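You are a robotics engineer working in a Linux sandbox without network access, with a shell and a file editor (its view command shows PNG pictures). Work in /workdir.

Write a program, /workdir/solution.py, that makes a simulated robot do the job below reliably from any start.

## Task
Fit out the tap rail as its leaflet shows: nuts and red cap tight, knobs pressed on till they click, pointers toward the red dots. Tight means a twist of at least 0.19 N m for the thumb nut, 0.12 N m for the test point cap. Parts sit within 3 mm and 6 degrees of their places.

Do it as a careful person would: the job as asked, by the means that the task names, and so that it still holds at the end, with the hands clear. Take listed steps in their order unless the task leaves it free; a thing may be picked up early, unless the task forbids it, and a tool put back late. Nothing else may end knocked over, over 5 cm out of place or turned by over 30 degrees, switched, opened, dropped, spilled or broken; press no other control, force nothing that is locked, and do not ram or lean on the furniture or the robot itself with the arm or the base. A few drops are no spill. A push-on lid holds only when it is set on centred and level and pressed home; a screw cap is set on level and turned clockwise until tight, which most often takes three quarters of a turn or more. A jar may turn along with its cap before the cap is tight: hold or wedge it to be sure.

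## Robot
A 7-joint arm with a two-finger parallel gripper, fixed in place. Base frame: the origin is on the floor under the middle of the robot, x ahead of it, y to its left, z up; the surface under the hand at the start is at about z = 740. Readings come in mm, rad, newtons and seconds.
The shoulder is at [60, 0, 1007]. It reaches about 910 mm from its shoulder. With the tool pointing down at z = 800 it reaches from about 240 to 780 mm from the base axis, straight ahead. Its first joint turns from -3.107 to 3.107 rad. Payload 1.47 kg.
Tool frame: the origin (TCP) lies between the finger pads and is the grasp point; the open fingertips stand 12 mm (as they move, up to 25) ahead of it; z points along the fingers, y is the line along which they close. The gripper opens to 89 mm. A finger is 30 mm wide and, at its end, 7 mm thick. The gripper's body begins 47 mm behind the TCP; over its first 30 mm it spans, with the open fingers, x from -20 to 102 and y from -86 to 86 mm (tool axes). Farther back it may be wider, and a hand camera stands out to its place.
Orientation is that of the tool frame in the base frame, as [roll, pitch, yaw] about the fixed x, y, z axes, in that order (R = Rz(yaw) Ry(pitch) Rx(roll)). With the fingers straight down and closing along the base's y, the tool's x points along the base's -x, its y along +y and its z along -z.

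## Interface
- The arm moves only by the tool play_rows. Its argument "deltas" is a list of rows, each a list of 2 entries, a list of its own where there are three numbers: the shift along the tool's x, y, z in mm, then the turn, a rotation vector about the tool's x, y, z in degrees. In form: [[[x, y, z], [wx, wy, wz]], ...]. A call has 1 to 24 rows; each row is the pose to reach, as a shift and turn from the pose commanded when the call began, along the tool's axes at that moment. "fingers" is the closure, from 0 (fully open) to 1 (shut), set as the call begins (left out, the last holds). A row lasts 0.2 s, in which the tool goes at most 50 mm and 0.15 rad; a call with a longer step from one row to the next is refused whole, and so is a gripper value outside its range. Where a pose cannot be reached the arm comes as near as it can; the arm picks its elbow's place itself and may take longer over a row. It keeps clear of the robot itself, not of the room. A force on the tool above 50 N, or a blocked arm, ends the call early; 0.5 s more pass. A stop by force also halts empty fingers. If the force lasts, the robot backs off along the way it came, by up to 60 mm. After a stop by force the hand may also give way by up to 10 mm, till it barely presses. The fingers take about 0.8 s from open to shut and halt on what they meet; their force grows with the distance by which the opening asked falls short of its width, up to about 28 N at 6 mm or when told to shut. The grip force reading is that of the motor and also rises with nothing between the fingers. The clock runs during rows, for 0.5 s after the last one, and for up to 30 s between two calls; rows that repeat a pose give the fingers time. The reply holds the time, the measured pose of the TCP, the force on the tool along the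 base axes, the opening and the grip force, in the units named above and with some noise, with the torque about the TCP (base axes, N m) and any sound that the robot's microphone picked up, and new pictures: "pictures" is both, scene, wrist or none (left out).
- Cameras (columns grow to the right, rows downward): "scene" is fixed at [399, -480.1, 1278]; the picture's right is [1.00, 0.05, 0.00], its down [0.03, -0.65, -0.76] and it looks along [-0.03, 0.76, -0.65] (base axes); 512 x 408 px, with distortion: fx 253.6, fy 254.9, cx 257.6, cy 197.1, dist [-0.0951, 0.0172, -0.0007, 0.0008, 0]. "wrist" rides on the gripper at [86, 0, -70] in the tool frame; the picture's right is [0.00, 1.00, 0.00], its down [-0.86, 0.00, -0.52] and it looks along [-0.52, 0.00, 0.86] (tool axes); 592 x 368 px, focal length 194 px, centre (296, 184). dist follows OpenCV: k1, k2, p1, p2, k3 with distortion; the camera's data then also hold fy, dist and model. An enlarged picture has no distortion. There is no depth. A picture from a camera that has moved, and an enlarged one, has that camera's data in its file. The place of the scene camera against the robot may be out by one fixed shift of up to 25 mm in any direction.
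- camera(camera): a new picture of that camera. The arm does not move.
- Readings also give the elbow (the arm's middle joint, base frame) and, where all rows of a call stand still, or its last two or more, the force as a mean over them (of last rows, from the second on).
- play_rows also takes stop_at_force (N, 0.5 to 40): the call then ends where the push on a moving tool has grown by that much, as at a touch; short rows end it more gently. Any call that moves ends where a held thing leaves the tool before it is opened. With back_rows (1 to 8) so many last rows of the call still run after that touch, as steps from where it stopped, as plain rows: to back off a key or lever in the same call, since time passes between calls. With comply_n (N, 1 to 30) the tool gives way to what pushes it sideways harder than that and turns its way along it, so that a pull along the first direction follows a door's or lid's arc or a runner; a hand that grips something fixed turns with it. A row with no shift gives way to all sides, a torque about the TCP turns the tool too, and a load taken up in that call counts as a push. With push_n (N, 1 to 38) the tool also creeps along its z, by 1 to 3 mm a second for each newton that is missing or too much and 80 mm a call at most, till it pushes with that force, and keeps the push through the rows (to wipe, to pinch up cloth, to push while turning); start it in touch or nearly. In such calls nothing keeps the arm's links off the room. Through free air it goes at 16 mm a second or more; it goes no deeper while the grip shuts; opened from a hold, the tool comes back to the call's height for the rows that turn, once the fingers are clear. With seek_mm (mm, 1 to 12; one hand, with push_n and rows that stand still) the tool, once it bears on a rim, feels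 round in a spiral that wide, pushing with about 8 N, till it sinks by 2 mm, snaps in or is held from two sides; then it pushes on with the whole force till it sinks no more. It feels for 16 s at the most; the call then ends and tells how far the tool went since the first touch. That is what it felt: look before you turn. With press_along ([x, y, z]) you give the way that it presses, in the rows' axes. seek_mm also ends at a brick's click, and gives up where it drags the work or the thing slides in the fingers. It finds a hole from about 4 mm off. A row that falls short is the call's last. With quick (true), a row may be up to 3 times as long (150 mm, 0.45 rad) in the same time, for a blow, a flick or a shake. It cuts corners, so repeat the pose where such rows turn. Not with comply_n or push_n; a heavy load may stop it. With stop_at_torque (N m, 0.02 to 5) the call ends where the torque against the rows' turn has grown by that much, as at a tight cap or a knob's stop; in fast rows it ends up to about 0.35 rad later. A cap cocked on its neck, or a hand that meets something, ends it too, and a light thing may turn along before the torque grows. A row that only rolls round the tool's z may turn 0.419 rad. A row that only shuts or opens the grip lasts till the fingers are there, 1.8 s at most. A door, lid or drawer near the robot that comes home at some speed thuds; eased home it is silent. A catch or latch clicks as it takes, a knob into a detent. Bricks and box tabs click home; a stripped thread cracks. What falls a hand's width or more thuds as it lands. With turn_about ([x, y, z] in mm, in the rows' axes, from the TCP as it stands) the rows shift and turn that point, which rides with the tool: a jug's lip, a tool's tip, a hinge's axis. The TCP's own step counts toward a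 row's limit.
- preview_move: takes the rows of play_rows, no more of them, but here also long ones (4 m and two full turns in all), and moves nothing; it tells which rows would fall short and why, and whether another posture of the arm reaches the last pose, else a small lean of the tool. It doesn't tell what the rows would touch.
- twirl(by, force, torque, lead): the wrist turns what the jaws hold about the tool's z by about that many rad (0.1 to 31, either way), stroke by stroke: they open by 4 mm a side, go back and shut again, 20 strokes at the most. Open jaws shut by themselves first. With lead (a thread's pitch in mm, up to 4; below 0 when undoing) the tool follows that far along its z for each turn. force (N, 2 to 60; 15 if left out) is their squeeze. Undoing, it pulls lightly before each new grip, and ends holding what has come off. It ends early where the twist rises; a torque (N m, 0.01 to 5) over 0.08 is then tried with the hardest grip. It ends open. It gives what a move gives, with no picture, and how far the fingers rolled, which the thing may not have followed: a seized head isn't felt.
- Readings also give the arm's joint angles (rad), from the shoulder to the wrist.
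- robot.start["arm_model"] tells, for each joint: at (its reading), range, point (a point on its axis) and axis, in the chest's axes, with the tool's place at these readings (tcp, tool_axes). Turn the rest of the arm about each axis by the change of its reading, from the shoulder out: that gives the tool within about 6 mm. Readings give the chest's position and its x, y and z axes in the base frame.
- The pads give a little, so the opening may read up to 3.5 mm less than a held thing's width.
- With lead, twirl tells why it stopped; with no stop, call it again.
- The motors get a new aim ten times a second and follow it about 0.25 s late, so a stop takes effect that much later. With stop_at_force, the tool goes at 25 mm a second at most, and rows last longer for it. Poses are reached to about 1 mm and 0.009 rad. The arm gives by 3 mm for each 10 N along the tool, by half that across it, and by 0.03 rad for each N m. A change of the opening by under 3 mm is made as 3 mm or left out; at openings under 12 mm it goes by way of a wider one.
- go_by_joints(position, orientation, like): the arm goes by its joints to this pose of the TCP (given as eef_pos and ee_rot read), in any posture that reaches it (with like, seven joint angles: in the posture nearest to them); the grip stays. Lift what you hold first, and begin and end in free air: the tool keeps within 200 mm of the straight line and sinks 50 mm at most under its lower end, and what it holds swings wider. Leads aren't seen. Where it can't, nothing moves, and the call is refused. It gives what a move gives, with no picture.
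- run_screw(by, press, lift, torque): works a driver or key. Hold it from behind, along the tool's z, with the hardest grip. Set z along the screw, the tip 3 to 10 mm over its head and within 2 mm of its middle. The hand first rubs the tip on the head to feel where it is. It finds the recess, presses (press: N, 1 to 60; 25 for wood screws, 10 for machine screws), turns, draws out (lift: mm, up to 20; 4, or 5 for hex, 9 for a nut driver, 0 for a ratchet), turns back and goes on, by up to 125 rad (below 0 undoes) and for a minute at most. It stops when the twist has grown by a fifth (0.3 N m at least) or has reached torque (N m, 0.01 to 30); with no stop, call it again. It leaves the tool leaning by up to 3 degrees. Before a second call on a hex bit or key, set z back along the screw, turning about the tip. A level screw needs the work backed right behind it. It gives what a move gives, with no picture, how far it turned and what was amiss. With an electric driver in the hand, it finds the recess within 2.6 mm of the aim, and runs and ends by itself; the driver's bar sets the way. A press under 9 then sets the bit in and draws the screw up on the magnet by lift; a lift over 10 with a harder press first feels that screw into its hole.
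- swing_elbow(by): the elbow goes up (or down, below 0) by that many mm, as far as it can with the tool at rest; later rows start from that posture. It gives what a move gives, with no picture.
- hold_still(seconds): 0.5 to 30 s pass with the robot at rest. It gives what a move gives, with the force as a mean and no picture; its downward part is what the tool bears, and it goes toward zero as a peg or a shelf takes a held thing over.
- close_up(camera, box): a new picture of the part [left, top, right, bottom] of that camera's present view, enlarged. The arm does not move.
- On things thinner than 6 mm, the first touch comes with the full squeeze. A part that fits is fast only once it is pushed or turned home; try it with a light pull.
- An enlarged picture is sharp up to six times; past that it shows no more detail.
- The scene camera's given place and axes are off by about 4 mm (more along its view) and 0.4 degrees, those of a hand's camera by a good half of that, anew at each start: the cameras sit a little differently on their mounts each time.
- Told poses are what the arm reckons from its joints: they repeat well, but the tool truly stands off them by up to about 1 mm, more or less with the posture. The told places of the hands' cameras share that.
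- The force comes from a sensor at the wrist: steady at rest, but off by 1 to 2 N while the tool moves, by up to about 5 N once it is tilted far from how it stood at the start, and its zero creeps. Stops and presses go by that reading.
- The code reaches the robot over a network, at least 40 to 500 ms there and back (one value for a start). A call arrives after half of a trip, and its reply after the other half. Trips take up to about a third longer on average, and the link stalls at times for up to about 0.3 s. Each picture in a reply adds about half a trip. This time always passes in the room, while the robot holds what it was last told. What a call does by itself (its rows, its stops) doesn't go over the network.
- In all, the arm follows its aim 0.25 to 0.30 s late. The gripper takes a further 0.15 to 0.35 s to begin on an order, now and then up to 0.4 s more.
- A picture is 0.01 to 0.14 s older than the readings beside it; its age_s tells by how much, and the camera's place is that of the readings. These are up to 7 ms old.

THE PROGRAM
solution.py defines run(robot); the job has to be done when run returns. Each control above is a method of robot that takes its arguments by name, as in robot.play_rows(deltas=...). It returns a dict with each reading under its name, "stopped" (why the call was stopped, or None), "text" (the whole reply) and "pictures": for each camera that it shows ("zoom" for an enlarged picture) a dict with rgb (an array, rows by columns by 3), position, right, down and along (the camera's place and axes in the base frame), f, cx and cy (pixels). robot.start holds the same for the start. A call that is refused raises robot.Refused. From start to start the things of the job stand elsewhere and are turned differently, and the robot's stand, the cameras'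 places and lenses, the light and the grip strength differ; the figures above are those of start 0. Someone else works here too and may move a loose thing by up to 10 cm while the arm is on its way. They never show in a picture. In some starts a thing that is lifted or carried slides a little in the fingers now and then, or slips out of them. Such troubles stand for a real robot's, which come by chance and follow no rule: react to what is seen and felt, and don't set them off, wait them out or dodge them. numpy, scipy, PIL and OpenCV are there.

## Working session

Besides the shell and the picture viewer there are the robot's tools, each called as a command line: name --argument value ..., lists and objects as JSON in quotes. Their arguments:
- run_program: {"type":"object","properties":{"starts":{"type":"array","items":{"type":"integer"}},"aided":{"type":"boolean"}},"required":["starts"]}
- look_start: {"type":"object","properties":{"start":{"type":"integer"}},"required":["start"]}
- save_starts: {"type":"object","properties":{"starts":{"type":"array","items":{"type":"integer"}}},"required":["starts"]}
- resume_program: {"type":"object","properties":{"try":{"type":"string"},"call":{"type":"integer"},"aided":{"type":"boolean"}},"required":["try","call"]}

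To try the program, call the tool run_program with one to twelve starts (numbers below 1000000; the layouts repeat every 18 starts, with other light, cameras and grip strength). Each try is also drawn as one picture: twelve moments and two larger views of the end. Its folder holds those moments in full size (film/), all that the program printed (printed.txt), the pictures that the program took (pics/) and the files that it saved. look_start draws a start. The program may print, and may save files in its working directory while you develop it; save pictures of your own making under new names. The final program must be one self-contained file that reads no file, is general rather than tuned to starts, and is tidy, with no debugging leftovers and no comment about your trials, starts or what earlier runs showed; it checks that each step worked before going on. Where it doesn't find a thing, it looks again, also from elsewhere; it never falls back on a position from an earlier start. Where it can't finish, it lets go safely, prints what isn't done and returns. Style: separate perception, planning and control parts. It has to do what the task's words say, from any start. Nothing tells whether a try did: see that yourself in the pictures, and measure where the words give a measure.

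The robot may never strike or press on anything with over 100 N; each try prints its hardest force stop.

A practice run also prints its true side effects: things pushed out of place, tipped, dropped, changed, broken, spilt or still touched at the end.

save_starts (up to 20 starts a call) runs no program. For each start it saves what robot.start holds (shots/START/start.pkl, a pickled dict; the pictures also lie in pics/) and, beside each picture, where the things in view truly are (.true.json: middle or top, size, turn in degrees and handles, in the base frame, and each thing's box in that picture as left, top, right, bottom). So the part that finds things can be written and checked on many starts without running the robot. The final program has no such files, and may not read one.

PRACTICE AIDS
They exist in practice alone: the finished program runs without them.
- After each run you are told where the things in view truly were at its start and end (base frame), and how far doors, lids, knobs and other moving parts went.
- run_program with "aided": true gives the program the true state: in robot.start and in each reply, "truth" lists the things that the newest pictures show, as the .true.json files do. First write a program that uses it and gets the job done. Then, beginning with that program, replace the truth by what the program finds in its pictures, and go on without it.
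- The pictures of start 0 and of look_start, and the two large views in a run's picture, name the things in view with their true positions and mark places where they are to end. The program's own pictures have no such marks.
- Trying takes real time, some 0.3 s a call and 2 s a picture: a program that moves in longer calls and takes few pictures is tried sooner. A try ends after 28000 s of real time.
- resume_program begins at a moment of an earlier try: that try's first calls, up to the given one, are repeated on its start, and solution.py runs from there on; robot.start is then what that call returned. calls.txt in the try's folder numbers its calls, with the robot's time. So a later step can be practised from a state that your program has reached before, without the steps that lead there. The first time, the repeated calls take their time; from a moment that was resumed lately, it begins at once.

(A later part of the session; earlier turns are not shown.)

View /workdir/tmp/b.png

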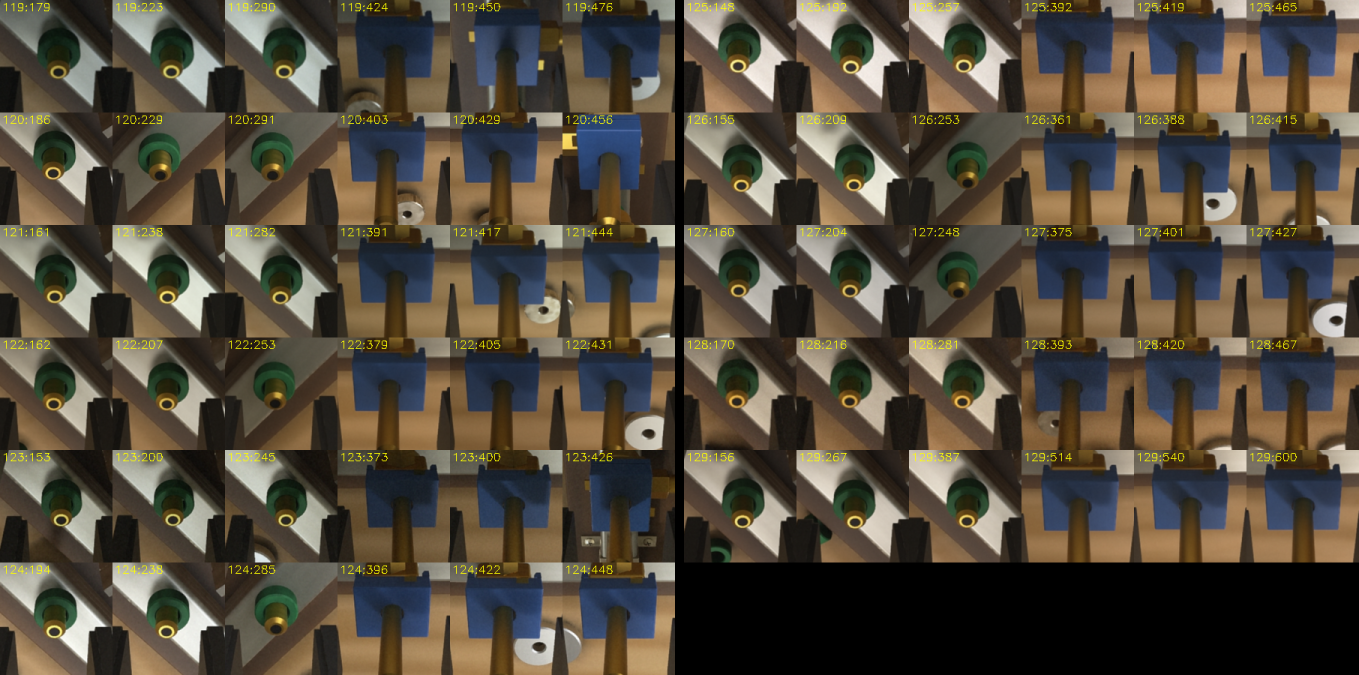

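View /workdir/tmp/a.png

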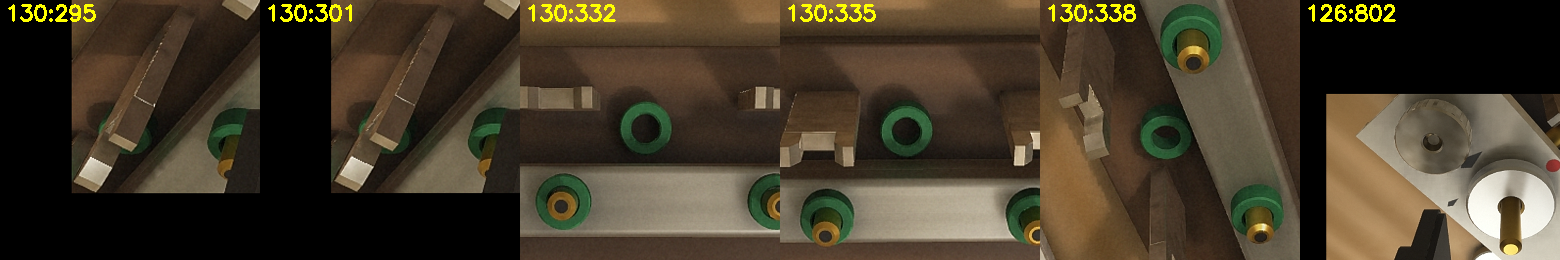

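```bash
cd /workdir && cmp solution.py tmp/final_v9.py && cmp solution.py core.py && wc -l solution.py && ls src && ls runs/088* | head -40
```

```text
2485 solution.py
00_head.py
10_solids.py
12_things.py
20_view.py
24_rail.py
26_parts.py
30_arm_model.py
34_plans.py
40_arm.py
42_scout.py
43_handler.py
44_job.py
runs/088_start119:
calls.txt
film
film.png
pics
printed.txt
solution.py

runs/088_start120:
calls.txt
film
film.png
pics
printed.txt
solution.py

runs/088_start121:
calls.txt
film
film.png
pics
printed.txt
solution.py

runs/088_start122:
calls.txt
film
film.png
pics
printed.txt
solution.py

runs/088_start123:
calls.txt
film
film.png
pics
printed.txt
solution.py
```

```bash
cd /workdir && cat src/34_plans.py | head -420
```

```text
@dataclass(frozen=True)
class Grip:
    """A way to hold a kind of part."""

    width: float         # between the pads
    tips: float          # height of the fingertips over the part's foot
    room: float = 14.0   # how much wider the fingers open to take it
    turns: tuple = ()    # the tool's yaws in the part's frame; any if empty
    along: float = 0.0   # the grip's place on the part's x axis
    roll: float = 0.0    # a sideways lean for more reach, which the part takes on as it is gripped
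    ask: float = 0.0     # the opening asked for to hold it
    lean: float = 0.0    # of the fingers, toward the camera
    inset: float = 15.0  # from the corner of the fingertips that is away from the camera to the part's axis
    play: float = 3.5    # how much less than the width the opening may read

    LET_GO = 7.0         # how much wider the fingers open to let go

    def tool(self, pose, yaw):
        """The tool's pose that holds a part which stands at this pose."""
        axes = tool_down(yaw, self.lean)
        tip = pose.to_world([self.along, 0, self.tips + self.inset * np.sin(self.lean)])
        return Pose(tip - axes @ [self.inset - 15, 0, tip_ahead(self.width)], axes)

    @property
    def rolled(self):
        """The roll about the fingertips, in the tool's frame."""
        tip, spin = tip_ahead(self.width) * UP, turn([self.roll, 0, 0])
        return Pose(tip - spin @ tip, spin)


ALONG, ACROSS = (0, np.pi), (np.pi / 2, -np.pi / 2)

# For each kind, the best grip first.  A seal is soft and is held lightly to stay round.
GRIPS = {CAPS: [Grip(23.2, 4), Grip(23.2, 4, 8)],
         SEALS: [Grip(17.5, 1.7, ask=16), Grip(17.5, 1.7, 8, ask=16)],
         TAPS: [Grip(7.8, 30, 18)],
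         SWITCHES: [Grip(30.7, 4, 14, ACROSS), Grip(30.7, 4, 8, ACROSS), Grip(25.7, 5.5, 12, ALONG)],
         PANELS: [Grip(54, 2.8, 14, ALONG, along) for along in (5, -25, 35)]
         + [Grip(54, 4.2, 12, ALONG, 5, roll * DEG) for roll in (-5, 5, -8, 8)],
         NUTS: [Grip(25.6, 4), Grip(25.6, 4, 8)],
         BEZELS: [Grip(36.6, 2, 12), Grip(36.6, 2, 8)],
         KNOBS: [Grip(33.6, 8), Grip(33.6, 8, 8)]}


@dataclass(eq=False)
class Move:
    """A way to take a part and to set it at a goal."""

    part: Part
    grip: Grip
    goal: Pose
    take: Pose
    leave: Pose


@dataclass(eq=False)
class Flip(Move):
    """A way to turn a panel over."""

    swing: list  # tool poses through the air
    arc: list    # tool poses with the panel's far end on the bench


class Drag(Move):
    """A way to draw a panel along the bench under the fingertips."""


def turning_hold(part, grip, axes, spin, level, beside):
    """Where a hand with these axes best takes a part that is then turned by spin and set down again.

    The fingers stay over the level and off the points beside the part.
    Returns (merit, tool pose, how far the part has to fall when let go), or None.
    """
    kind = part.kind
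    band = part.pose.to_world(np.outer(np.arange(*kind.band, 0.5), UP))
    corners = tip_corners(grip.width) @ axes.T
    way = unit(np.cross(axes[:, 1], UP))
    along, high = (a.reshape(-1, 1) for a in np.meshgrid(np.arange(-32, 32.1, 1.0), [1.2, 2.5, 4, 6, 9]))
    origins = band.mean(0) * [1, 1, 0] + along * way + (level + high) * UP - corners[corners[:, 2].argmin()]
    x, _, z = np.moveaxis((band - origins[:, None]) @ axes, -1, 0)
    depth = tip_ahead(grip.width) - z
    held = 0.5 * np.clip(np.minimum(15 - abs(x), np.minimum(depth, 33 - depth)) / 2, 0, 1).sum(1)
    tips_low = ((origins[:, None] + corners) @ spin[2]).min(1)
    fall = np.maximum((part.surface @ spin[2]).min() - tips_low + 1, 0)
    merit = np.where(held > 2.5, 3 * np.sqrt(np.minimum(held, 16)) - 0.6 * fall, -np.inf)
    for i in np.argsort(-merit)[:min(120, np.isfinite(merit).sum())]:
        tool = Pose(origins[i], axes)
        if (hand_clearance(beside, tool, grip.width + grip.room) > 2
                and (kind is not TAPS or hand_clearance(part.surface[::3], tool, grip.width + 5) > 2.5)):
            return merit[i], tool, fall[i]
    return None


def tips_spread(axes, width):
    """How far the lowest corner of the fingertips, opened round this width, lies under their middle."""
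    return abs(axes[2, :2]) @ [16, width / 2 + 14]


def pinches(part, axes, level):
    """Where the pads of a hand with these axes, kept over a level, bear on opposite sides of a part.

    Returns (merit, width, tool pose) of each, best first.
    """
    local, middle, found = part.surface @ axes, part.middle @ axes[:, 0], []
    for x in np.arange(local[:, 0].min(), local[:, 0].max(), 5.0):
        strip = local[abs(local[:, 0] - x) < 15]
        for depth in np.arange(4, 30, 1.5):
            tip = strip[:, 2].min() + depth
            held = strip[strip[:, 2] < tip]
            low, high = held[:, 1].min(), held[:, 1].max()
            width, tips = high - low, axes @ [x, (low + high) / 2, tip]
            if width > 70 or tips[2] - tips_spread(axes, width) < level + 1.2:
                break
            sides = [held[abs(held[:, 1] - y) < 1][:, [0, 2]] - [x, tip] for y in (low, high)]
            bite = min(np.minimum(15 - abs(side[:, 0]), -side[:, 1]).max() for side in sides)
            apart = np.maximum(*(side.min(0) for side in sides)) - np.minimum(*(side.max(0) for side in sides))
            askew = np.linalg.norm(np.maximum(apart, 0)) / max(width, 1)
            if width > 5 and bite > 2.5 and askew < 0.25:
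                broad = min(15, *(np.linalg.norm(np.ptp(side, axis=0)) for side in sides))
                merit = min(bite, 7) + 0.2 * broad - 15 * askew - 0.05 * (abs(x - middle) + depth)
                found.append((merit, width, Pose(tips - axes[:, 2] * tip_ahead(width), axes)))
    return sorted(found, key=lambda pinch: -pinch[0])


def levelling(part, long, closing):
    """The turn that levels a part's long axis.  A panel held by its faces is also leaned over, to fall face up."""
    spin, facing = turn(np.cross(long, unit(long * [1, 1, 0]))), closing @ part.pose.R[:, 2]
    if part.kind is not PANELS or abs(facing) < 0.7:
        return spin
    face = spin @ closing * np.sign(facing)
    return turn(unit(np.cross(face, UP)) * (32 * DEG - np.arcsin(face[2]))) @ spin


def flip_of(part, ahead, level):
    """The move that turns a panel which lies on its face end over end, in its own place.

    The hand takes it by one end, leaning ahead, and swings it through till it hangs past the vertical.
    Then its far end comes down on the bench and it pivots between the pads as the hand sinks.
    """
    grip, length, middle = GRIPS[PANELS][0], 250.0, part.pose.to_world(PANEL_MIDDLE)
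    pivot = tip_corners(grip.width)[0] + [4, 0, -4]

    def tool(far, lift, angle, lean):
        axes = tool_down(bearing_of(ahead), lean * DEG)
        point = np.r_[middle[:2], level + 6.8 + lift] + far * ahead
        return Pose(point + length * (np.sin(angle * DEG) * UP - np.cos(angle * DEG) * ahead) - axes @ pivot, axes)

    swing = [tool(*way) for way in np.linspace((135, Planner.APPROACH, 0, 42), (-95, 30, 115, -73), 18)]
    arc = [tool(*way) for way in np.linspace((-95, 0, 115, -73), (-135, 0, 180, -10), 9)]
    goal = at_rest(PANELS, turn(np.cross(UP, ahead) * np.pi) @ part.pose.R, np.r_[middle[:2], level])
    return Flip(part, grip, goal, tool(135, 0, 0, 42), arc[-1], swing, arc)


class Bench:
    """What is known of the things on the bench."""

    def __init__(self, rail):
        self.rail = rail
        self.fitted = []
        self.parts = []
        self.fallen = set()  # the kinds of which a part may have fallen over
        self.clutter = np.zeros((0, 3))
        self.bumps = []      # tool poses that the hand could not get to, or got no hold in

    @property
    def level(self):
        return self.rail.p[2]

    @property
    def shelves(self):
        """The level faces of the rail on which a dropped part may stay."""
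        return [BOARD] + [FITTED_PANEL] * any(seat.kind is PANELS for seat in self.fitted)

    def floor_under(self, part):
        """The height of what a part lies on."""
        floors = self.level + np.array([-0.4] + [shelf.z1 for shelf in self.shelves])
        return floors[abs(floors - part.surface[:, 2].min()).argmin()]

    def loose_kinds(self):
        return [kind for kind in KINDS if any(seat.kind is kind and seat not in self.fitted for seat in SEATS)]

    def parts_of(self, kind):
        return sorted((part for part in self.parts if part.kind is kind), key=lambda part: -part.score)

    def mark_fitted(self, seat):
        self.fitted.append(seat)
        self.parts, self.bumps = [part for part in self.parts if part.kind in self.loose_kinds()], []

    def forget(self, kind):
        self.parts, self.bumps = [part for part in self.parts if part.kind is not kind], []

    def bumped(self, tool):
        """Whether the hand has failed at about this place, with about this turn and the same lean."""
        return any(np.hypot(*(bump.p - tool.p)[:2]) < 15 and bump.R[:, 0] @ tool.R[:, 0] > np.cos(26 * DEG)
                   and bump.R[:, 2] @ tool.R[:, 2] > np.cos(7 * DEG) for bump in self.bumps)

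    def assembly(self):
        """The rail with what is fitted to it so far."""
        return Shape(RAIL.solids + [solid for seat in self.fitted for solid in seat.kind.shape.placed(seat.pose)], 2.0)

    def obstacles(self, without=None):
        """Points on top of the rail and the parts."""
        things = [(RAIL, self.rail)] + [(seat.kind.shape, self.rail @ seat.pose) for seat in self.fitted]
        return np.vstack([pose.to_world(shape.surface) for shape, pose in things]
                         + [part.surface for part in self.parts if part is not without])


class Planner:
    """Chooses how the hand comes at things."""

    APPROACH = 80.0
    # Lean (degrees) and inset of a grip: plain, off centre for a part in a tight place, leaning for one far away.
    STANCES = ((0, 15), (0, 6), (0, 24), (14, 7), (22, 5), (30, 3), (38, 2), (46, 1))
    # As far as the hand can lean close to the bench, camera down and camera up.
    TURNING_LEANS = np.array([-32, -15, 0, 15, 30, 45, 60]) * DEG

    def __init__(self, kinematics, bench):
        self.kinematics, self.bench = kinematics, bench

    def posture(self, tool, obstacles):
        """The joint angles at a tool pose; None where it is out of reach or the wrist would hit something."""
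        joints = self.kinematics.solve(tool)
        clear = joints is not None and self.kinematics.wrist_is_clear(joints, obstacles, self.bench.level)
        return joints if clear else None

    def merit(self, tool, gap, obstacles, wrist):
        """How well a tool pose suits; None where it would hit something known or is out of reach."""
        over = backed(tool, self.APPROACH)
        if self.kinematics.stretch(over) > Kinematics.REACH or self.bench.bumped(tool):
            return None
        clear = hand_clearance(obstacles, tool, gap)
        joints = self.posture(tool, obstacles) if clear > 1.5 else None
        if joints is None or self.kinematics.solve(over) is None:
            return None
        return (min(clear, 10) + 0.4 * min(hand_clearance(self.bench.clutter, tool, gap), 8)
                - 1.2 * abs(joints[6] - wrist) - 7 * blocks_sight(obstacles, tool))

    def holds(self, grip, pose, room, without=None, roll=Pose(), wrist=0.0):
        """The ways to hold a part at a pose, as {index of the yaw: (merit, tool pose)}."""
        obstacles = self.bench.obstacles(without)
        obstacles = obstacles[np.linalg.norm((obstacles - pose.p)[:, :2], axis=1) < 200 + 200 * grip.lean]
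        tools = [grip.tool(pose, pose.yaw + t) @ roll for t in grip.turns or np.arange(0, 360, 10) * DEG]
        merits = [self.merit(tool, grip.width + room, obstacles, wrist) for tool in tools]
        return {i: (merit, tool) for i, (merit, tool) in enumerate(zip(merits, tools)) if merit is not None}

    def move_with(self, grip, part, goal):
        """The best move of a part to a goal in one grip, or None.  A threaded part leaves the wrist room to turn."""
        keyed, wrist = part.kind.period > np.pi, -1.2 * (part.kind in TIGHT)
        takes = self.holds(grip, part.pose, grip.room, part, grip.rolled)
        leaves = self.holds(grip, goal, Grip.LET_GO, part, wrist=wrist) if takes else {}
        pairs = [(takes[i][0] + 1.5 * leaves[j][0], i, j) for i in takes for j in leaves if i == j or not keyed]
        if not pairs:
            return None
        _, i, j = max(pairs)
        return Move(part, grip, goal, takes[i][1], leaves[j][1])

    def roomiest(self, moves, enough):
        """The first of these moves that keeps far enough off the clutter, else the one that does so best, or None."""
        cramped = []
        for move in filter(None, moves):
            room = hand_clearance(self.bench.clutter, move.take, move.grip.width + move.grip.room)
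            if room > enough:
                return move
            cramped.append((room, move))
        return max(cramped, key=lambda pair: pair[0])[1] if cramped else None

    def transfer(self, part, goal, lean=0, inset=15):
        """A move of a part to a goal, or None.  The hand may seem to enter the clutter, whose height is a guess."""
        grips = (replace(grip, lean=lean * DEG, inset=inset) for grip in GRIPS[part.kind])
        return self.roomiest((self.move_with(grip, part, goal) for grip in grips), -10)

    def at_seat(self, seat):
        """The best tool pose for working on a part that is on its pin."""
        holds = self.holds(GRIPS[seat.kind][0], self.bench.rail @ seat.pose, Grip.LET_GO)
        return max(holds.values(), key=lambda hold: hold[0])[1]

    def free_spots(self, part):
        """Roomy places in easy reach where a part may be set down, and a panel turned over if need be; best first."""
        points = Plan(self.bench.rail, (-300, 301), (-260, -60), 15.0).points.reshape(-1, 3)
        bearings = np.array([self.kinematics.bearing(point) for point in points])
        yaws, spine = part.pose.yaw + bearings - self.kinematics.bearing(part.pose.p), np.zeros(1)
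        if part.kind is PANELS:
            points, spine = np.vstack([points, points]), np.arange(-120, 121, 30)
            yaws = np.r_[np.full(len(bearings), self.bench.rail.yaw), bearings + np.pi / 2]
        obstacles = np.vstack([self.bench.obstacles(part), self.bench.clutter])
        along = points[:, None, :2] + spine[:, None] * np.c_[np.cos(yaws), np.sin(yaws)][:, None]
        room = cKDTree(obstacles[:, :2]).query(along)[0].min(1) - part.kind.radius
        merit = np.minimum(room, 45 if part.stands else 70) - 0.02 * np.linalg.norm(points - part.pose.p, axis=1)
        spots, flips = [], part.kind is PANELS and part.pose.tilt > 90 * DEG
        for i in np.argsort(-merit):
            spot = Pose.upright(points[i], yaws[i])
            if (len(spots) < 4 and room[i] > 12 and 330 < self.kinematics.radius(spot.p) < 640
                    and all(np.linalg.norm(spot.p - other.p) > 40 for other in spots)
                    and (not flips or self.suits_flip(part, spot, obstacles))):
                spots.append(spot)
        return spots

    def suits_flip(self, part, spot, obstacles):
        """Whether a spot is a new one for a panel, and lets it be turned over even if it comes to lie a little off."""
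        return (np.linalg.norm(spot.p - part.pose.p) > 30
                and all(self.flip(Part(PANELS, spot @ Pose([x, 0, 0])), obstacles) for x in (2, -12)))

    def relocation(self, part):
        """A move that makes a part handier: nearer to upright if it has fallen over, else to a better place."""
        if part.stands:
            turns = (0, 90, -90) if part.kind in (TAPS, SWITCHES, KNOBS) else (0,)
            spots = [Pose.upright(spot.p, spot.yaw + t * DEG) for t, spot in product(turns, self.free_spots(part))]
            return self.roomiest((self.transfer(part, spot, *stance) for stance in self.STANCES for spot in spots), -3)
        known = self.bench.obstacles(part)
        obstacles = np.vstack([known, self.bench.clutter])
        if part.kind is PANELS:
            move = part.pose.tilt > 179.9 * DEG and self.flip(part, obstacles)
        else:
            move = self.laying(part, self.turning_takes(part, obstacles), obstacles)
        return move or self.laying(part, self.plain_takes(part, known), obstacles)

    def flip(self, part, obstacles):
        """The better of the two moves that turn a panel over where it lies; None if neither can be made."""
        found = []
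        for side in (-1, 1):
            move = flip_of(part, side * heading(part.pose.yaw), self.bench.level)
            gap = move.grip.width + move.grip.room
            merit = self.merit(move.take, gap, obstacles, 0.0)
            if merit is not None and all(self.posture(tool, obstacles) is not None
                                         and hand_clearance(obstacles, tool, gap) > 3
                                         for tool in move.arc[::2] + move.swing[::2]):
                found.append((merit, move))
        return max(found, key=lambda flip: flip[0])[1] if found else None

    def drag(self, part):
        """A move that draws a panel away from the rail if it lies close by, else None."""
        aside = self.bench.rail.to_local(part.middle)[1]
        away, grip = np.sign(aside) * self.bench.rail.R[:, 1], Grip(30, 0, 0)
        if part.kind is PANELS and 40 < abs(aside) < 115:
            axes = tool_down(part.pose.yaw + np.sign(heading(part.pose.yaw + np.pi / 2) @ away) * np.pi / 2)
            touch = Pose(part.pose.to_world(PANEL_MIDDLE) + tip_ahead(grip.width) * UP, axes)
            if self.merit(touch, grip.width, self.bench.obstacles(part), 0.0) is not None:
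                return Drag(part, grip, part.pose.shifted(40 * away), touch, touch.shifted(40 * away))
        return None

    def turning_takes(self, part, obstacles):
        """The ways to take a fallen part, as (merit, grip, tool pose, the turn it is given, its fall), best first.

        The fingers close along a level hinge, and the hand leans about it.  That turns a part by a quarter
        at most: one that lies on its top is laid on its edge first.
        """
        kind, tilt = part.kind, part.pose.tilt
        if tilt < 135 * DEG:
            hinges, wanted, spare = [unit(np.cross(part.pose.R[:, 2], UP))], tilt, kind.steady * DEG
        else:
            hinges = [heading(part.pose.yaw + a * DEG) for a in range(0, 180, 20 if kind.turned else 90)]
            wanted, spare = 92 * DEG, 8 * DEG
        takes, beside, floor = [], obstacles[part.distance(obstacles) < 30], self.bench.floor_under(part) + 0.4
        for hinge, side, lean in product(hinges, (1, -1), self.TURNING_LEANS):
            angle = abs(np.clip(lean + side * wanted, *self.TURNING_LEANS[[0, -1]]) - lean)
            if wanted - angle > max(spare, wanted - 91 * DEG):
                continue
            width = np.ptp(part.surface @ hinge) if kind is SWITCHES else GRIPS[kind][0].width
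            grip, spin = replace(GRIPS[kind][0], width=width), turn(hinge * angle)
            axes = tool_down(bearing_of(side * hinge) + np.pi / 2, lean)
            hold = turning_hold(part, grip, axes, spin, floor, beside)
            merit = hold and self.merit(hold[1], grip.width + grip.room, obstacles, 0.0)
            if merit is not None:
                takes.append((merit + 2 * hold[0] + 8 * angle - 2 * abs(lean), grip, hold[1], spin, hold[2]))
        return sorted(takes, key=lambda take: -take[0])

    def plain_takes(self, part, obstacles):
        """The ways to take a fallen part at all, listed like turning_takes."""
        long = part.pose.R[:, 0 if part.kind is PANELS else abs(part.pose.R[2]).argmin()]
        surface, takes = part.surface, []
        yaws = range(0, 360, 180 if part.kind is PANELS else 15)
        for yaw, roll, lean in product(yaws, (0, -12, 12, -25, 25), (0, -15, 15, 30)):
            axes = tool_down(bearing_of(long) + yaw * DEG, lean * DEG) @ turn([roll * DEG, 0, 0])
            spin = levelling(part, long, axes[:, 1])
            for firm, width, tool in pinches(part, axes, self.bench.level):
                grip = Grip(width, 0, ask=0.9 * width * (part.kind is SEALS), play=3.5 + 0.2 * width)
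                merit = self.merit(tool, width + grip.room, obstacles, 0.0)
                if merit is not None and hand_clearance(surface[::3], tool, width + grip.room) > 2:
                    tips = spin[2] @ tool.to_world(tip_ahead(width) * UP) - tips_spread(spin @ axes, width)
                    fall = max(0.0, (surface @ spin[2]).min() - tips + 1)
                    takes.append((merit + 2 * firm - 0.08 * (abs(roll) + abs(lean)), grip, tool, spin, fall))
                    break
        return sorted(takes, key=lambda take: -take[0])

    def laying(self, part, takes, obstacles):
        """A move by one of these takes that sets a fallen part down in a roomy place.

        Unless it then stands, it is laid so that the next move can turn it on.
        """
        spots, panel = self.free_spots(part), part.kind is PANELS
        for _, grip, take, spin, fall in takes[:4]:
            moves = []
            for spot, yaw in product(spots, np.arange(0, 360, 180 if panel else 24) * DEG):
                axes = turn(UP * (spot.yaw - part.pose.yaw + yaw)) @ spin @ part.pose.R
                laid = Part(part.kind, at_rest(part.kind, axes, spot.p))
                leave = laid.pose.raised(fall) @ part.pose.inverse() @ take
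                merit = self.merit(leave, grip.width + Grip.LET_GO, obstacles, 0.0)
                if merit is not None and laid.pose.tilt > 40 * DEG and not panel:
                    onward = self.turning_takes(laid, obstacles)
                    merit = merit + onward[0][0] if onward else None
                if merit is not None:
                    moves.append((merit, Move(part, grip, laid.pose, take, leave)))
            if moves:
                return max(moves, key=lambda move: move[0])[1]
        return None

    def next_move(self, kind, goal):
        """Takes a part of this kind to the goal, else makes one handier, else takes away what stands beside it."""
        parts = sorted(self.bench.parts_of(kind), key=lambda part: not part.stands)
        beside = [other for part in parts for other in self.bench.parts
                  if other is not part and other.distance(part.middle) < 60]
        moves = chain((self.transfer(part, goal) for part in parts if part.stands),
                      map(self.relocation, parts), map(self.drag, parts), map(self.relocation, beside))
        return next(filter(None, moves), None)

    def viewpoint(self, target, distance, side=0, slant=0):
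        """A reachable tool pose that looks down on a point, turned by about side and slanting by slant degrees."""
        for yaw in side + np.array([0, 30, -30, 60, -60]):
            for lean in np.array([18, 10, 26, 0, 34, -10, 42]) - slant:
                axes = tool_down(self.bench.rail.yaw + np.pi / 2 + yaw * DEG, lean * DEG)
```

```bash
cd /workdir && cat runs/088_start130/printed.txt | tail -40; cat src/10_solids.py; cat tmp/t25.py; cat tmp/rebuild.py
```

```text
seal at x = 0 on the rail: the seal has moved in the fingers
seal at x = 70 on the rail: no seal can be gripped
seal at x = 70 on the rail: no seal can be gripped
seal at x = 70 on the rail: no seal can be gripped
seal at x = 70 on the rail: no seal can be gripped
seal at x = 70 on the rail: no seal can be gripped
seal at x = 70 on the rail: no seal can be gripped
seal at x = 70 on the rail: no seal can be gripped
seal at x = 70 on the rail: no seal can be gripped
Stopped: the seal at x = 70 on the rail could not be fitted.
Not done: seal at x = 70 on the rail; tap at x = -70 on the rail; tap at x = 0 on the rail; tap at x = 70 on the rail; spark switch at x = -70 on the rail; spark switch at x = 0 on the rail; spark switch at x = 70 on the rail; control panel at x = 0 on the rail; thumb nut at x = -112 on the rail; thumb nut at x = 122 on the rail; bezel at x = -70 on the rail; bezel at x = 0 on the rail; bezel at x = 70 on the rail; knob at x = -70 on the rail; knob at x = 0 on the rail; knob at x = 70 on the rail
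# =============================================================================
# Shapes
# =============================================================================


def polyline_samples(corners, step):
    """Points and tangents along an open polyline, leaving out its corners."""
    points, tangents = [], []
    for a, b in zip(corners[:-1], corners[1:]):
        n = max(1, int(round(np.linalg.norm(b - a) / step)))
        points.append(a + np.outer((np.arange(n) + 0.5) / n, b - a))
        tangents.append(np.tile(unit(b - a), (n, 1)))
    return np.vstack(points), np.vstack(tangents)


def circle_samples(radius, z, step):
    n = max(12, int(2 * np.pi * radius / step))
    t = np.arange(n) * 2 * np.pi / n
    c, s = np.cos(t), np.sin(t)
    return np.c_[radius * c, radius * s, np.full(n, z)], np.c_[-s, c, np.zeros(n)]


def joined(samples):
    return tuple(np.vstack(x) for x in zip(*samples))


class Lathe:
    """A turned solid.  outer and bore list (radius, z) with z rising."""

    def __init__(self, outer, bore=None, at=Pose(), smooth=()):
        self.outer, self.at = np.array(outer, float), at
        self.bore = None if bore is None else np.array(bore, float)
        rims = [rim for i, rim in enumerate(outer) if i not in smooth] + list(bore or [])
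        self.rims = [rim for rim in rims if rim[0] > 0]

    def edges(self, eye, step):
        found = [circle_samples(r, z, step) for r, z in self.rims]
        distance, bearing = np.hypot(*eye[:2]), bearing_of(eye)
        for (r0, z0), (r1, z1) in zip(self.outer[:-1], self.outer[1:]):
            if z1 - z0 < 2:
                continue
            grazing = (r0 + (r1 - r0) * (eye[2] - z0) / (z1 - z0)) / max(distance, 1e-6)
            for side in (-1, 1) if abs(grazing) < 1 else ():
                out = heading(bearing + side * np.arccos(grazing))
                found.append(polyline_samples([out * r0 + UP * z0, out * r1 + UP * z1], step))
        return joined(found)

    def holds(self, points, skin):
        r, z = np.hypot(points[..., 0], points[..., 1]), points[..., 2]
        inside = (z > self.outer[0, 1] + skin) & (z < self.outer[-1, 1] - skin)
        inside &= r < np.interp(z, self.outer[:, 1], self.outer[:, 0]) - skin
        if self.bore is not None:
            inside &= r > np.interp(z, self.bore[:, 1], self.bore[:, 0], -1, -1) + skin
        return inside


class Prism:
    """A convex outline (counter-clockwise) drawn out from z0 to z1."""

    def __init__(self, outline, z0, z1, at=Pose()):
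        self.outline, self.z0, self.z1, self.at = np.array(outline, float), z0, z1, at
        sides = unit(np.roll(self.outline, -1, 0) - self.outline)
        self.normals = np.c_[sides[:, 1], -sides[:, 0]]
        self.offsets = (self.normals * self.outline).sum(1)

    def edges(self, eye, step):
        ring = np.vstack([self.outline, self.outline[:1]])
        found = [polyline_samples(np.c_[ring, np.full(len(ring), z)], step) for z in (self.z0, self.z1)]
        if self.z1 - self.z0 > 2:
            found += [polyline_samples(np.array([[x, y, self.z0], [x, y, self.z1]]), step)
                      for x, y in self.outline]
        return joined(found)

    def holds(self, points, skin):
        inside = (points[..., 2] > self.z0 + skin) & (points[..., 2] < self.z1 - skin)
        return inside & (points[..., :2] @ self.normals.T < self.offsets - skin).all(-1)


class Mark:
    """A closed outline printed on a face: it shows, and hides nothing."""

    def __init__(self, outline, z, at=Pose()):
        ring = np.array(list(outline) + [outline[0]], float)
        self.ring, self.at = np.c_[ring, np.full(len(ring), z)], at

    def edges(self, eye, step):
        return polyline_samples(self.ring, step)

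    def holds(self, points, skin):
        return np.zeros(points.shape[:-1], bool)


def rectangle(x0, x1, y0, y1):
    return [(x0, y0), (x1, y0), (x1, y1), (x0, y1)]


def polygon(radius, sides, phase=0.0, x=0.0, y=0.0):
    t = phase + np.arange(sides) * 2 * np.pi / sides
    return list(zip(x + radius * np.cos(t), y + radius * np.sin(t)))


def box(x0, x1, y0, y1, z0, z1, at=Pose()):
    return Prism(rectangle(x0, x1, y0, y1), z0, z1, at)


class Shape:
    """A thing made of solids, each at its place in the thing's frame."""

    RAY_STEPS = np.r_[0.5, 1, 1.5, 2.2, 3:20:1.5, 20:90:3.0]

    def __init__(self, solids, step=1.2):
        self.solids, self.step = solids, step

    def holds(self, points, skin=0.0):
        inside = np.zeros(points.shape[:-1], bool)
        for solid in self.solids:
            inside |= solid.holds(solid.at.to_local(points), skin)
        return inside

    def hides(self, points, eye, skin=0.15):
        rays = points[:, None] + unit(eye - points)[:, None] * self.RAY_STEPS[:, None]
        return self.holds(rays, skin).any(1)

    def visible_edges(self, eye, coarseness=1.0):
        """Points on the edges that the eye sees, and their tangents."""
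        found = []
        for solid in self.solids:
            points, tangents = solid.edges(solid.at.to_local(eye), self.step * coarseness)
            found.append((solid.at.to_world(points), tangents @ solid.at.R.T))
        points, tangents = joined(found)
        seen = ~self.hides(points, eye)
        return points[seen], tangents[seen]

    def placed(self, pose):
        """The solids of this shape, moved to a pose."""
        solids = [copy(solid) for solid in self.solids]
        for solid in solids:
            solid.at = pose @ solid.at
        return solids

    @cached_property
    def surface(self):
        """Points on the shape's edges, flanks and top faces."""
        found = []
        for solid in self.solids:
            edges = np.unique(np.vstack([solid.edges(eye, 2.0)[0] for eye in 1000 * np.eye(3)]), axis=0)
            low, high = edges.min(0), edges.max(0)
            x, y = np.meshgrid(np.arange(low[0], high[0], 4.0), np.arange(low[1], high[1], 4.0))
            top = np.c_[x.ravel(), y.ravel(), np.full(x.size, high[2] - 0.1)]
            found.append(solid.at.to_world(np.vstack([edges, top[solid.holds(top, 0)]])))
        return np.vstack(found)


from rebuild import *
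import time
run='084_start109'
f=rebuild(run,Pose.upright([593,65,740],-90*DEG)); b=f.bench; sc=f.handler.scout
for s in SEATS[:15]: b.mark_fitted(s)
b.parts=[p for p in b.parts if p.kind is KNOBS]; b.fallen.add(BEZELS)
S.dump((f,0),'/workdir/tmp/ck109.pkl')
views=[view_of(run,n,f,43.6) for n in (707,710,713,716,719,722)]
for v in views: v.screens.append((b.assembly(),b.rail))
for name,fv in (('old',[]),('new',sc.first_views)):
    keep=sc.first_views; sc.first_views=fv
    o=sorted(((s,p) for v in views for s,p in sc.finder.suspects(BEZELS,v,b.shelves,b.parts)),key=lambda x:-x[0])
    print(name,len(o),[(round(float(s),2),p[:2].round().tolist()) for s,p in o[:8]]); sc.first_views=keep
part=Part(BEZELS,at_rest(BEZELS,turn([0,90*DEG,0]),np.array([740,-378,b.level])),0.7,True); b.parts.append(part)
for k in range(3):
    t=time.time(); m=f.planner.next_move(BEZELS,b.rail@SEATS[15].pose)
    print(m and (round(m.grip.width,1),m.take.p,m.take.R[:,2],m.take.R[:,1],'goal tilt',m.goal.tilt/DEG,'clutter',hand_clearance(b.clutter,m.take,m.grip.width+m.grip.room)),round(time.time()-t))
    if not m: break
    b.bumps.append(m.take)
"""state of an unlogged run after prepare(), from its pictures"""
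from fin import *
import pickle,glob,types
def zooms(run): return sorted(int(f.split('/')[-1].split('_')[0]) for f in glob.glob(f'/workdir/runs/{run}/pics/*zoom.png'))
def rebuild(run,rail,ncal=9,first=1):
    robot=types.SimpleNamespace(start=pickle.load(open('/workdir/shots/%s/start.pkl'%run.split('start')[1],'rb')))
    sc=Scout(robot,Arm(robot)); sc.scene=None; S._ROBOT[0]=robot
    g=types.SimpleNamespace(arm=sc.arm,camera=sc.camera); Z=zooms(run)
    _,rail=fit_rail(view_of(run,Z[first-1],g,88.8),rail)
    err,rail,mis=calibrate([view_of(run,n,g,88.8) for n in Z[first:first+ncal]],rail)
    sc.camera.mount=sc.camera.mount@err; sc.bench=Bench(rail); sc.planner=Planner(sc.arm.kinematics,sc.bench)
    views=[view_of(run,n,g,88.8) for n in Z[first+ncal:first+ncal+6]]
    for v in views: v.screens.append((sc.bench.assembly(),rail))
    sc.wood=wood_tint([v.rgb[::4,::4] for v in views]); sc.bench.parts=sc.finder.update([],sc.bench.loose_kinds(),views)
    sc.first_views=views; sc.bench.clutter=sc.finder.clutter(views,sc.bench.parts)
    print(run,'rail',rail.p,'misfit',round(mis,2),len(sc.bench.parts),'parts')
    return Fitter(Handler(sc))
```

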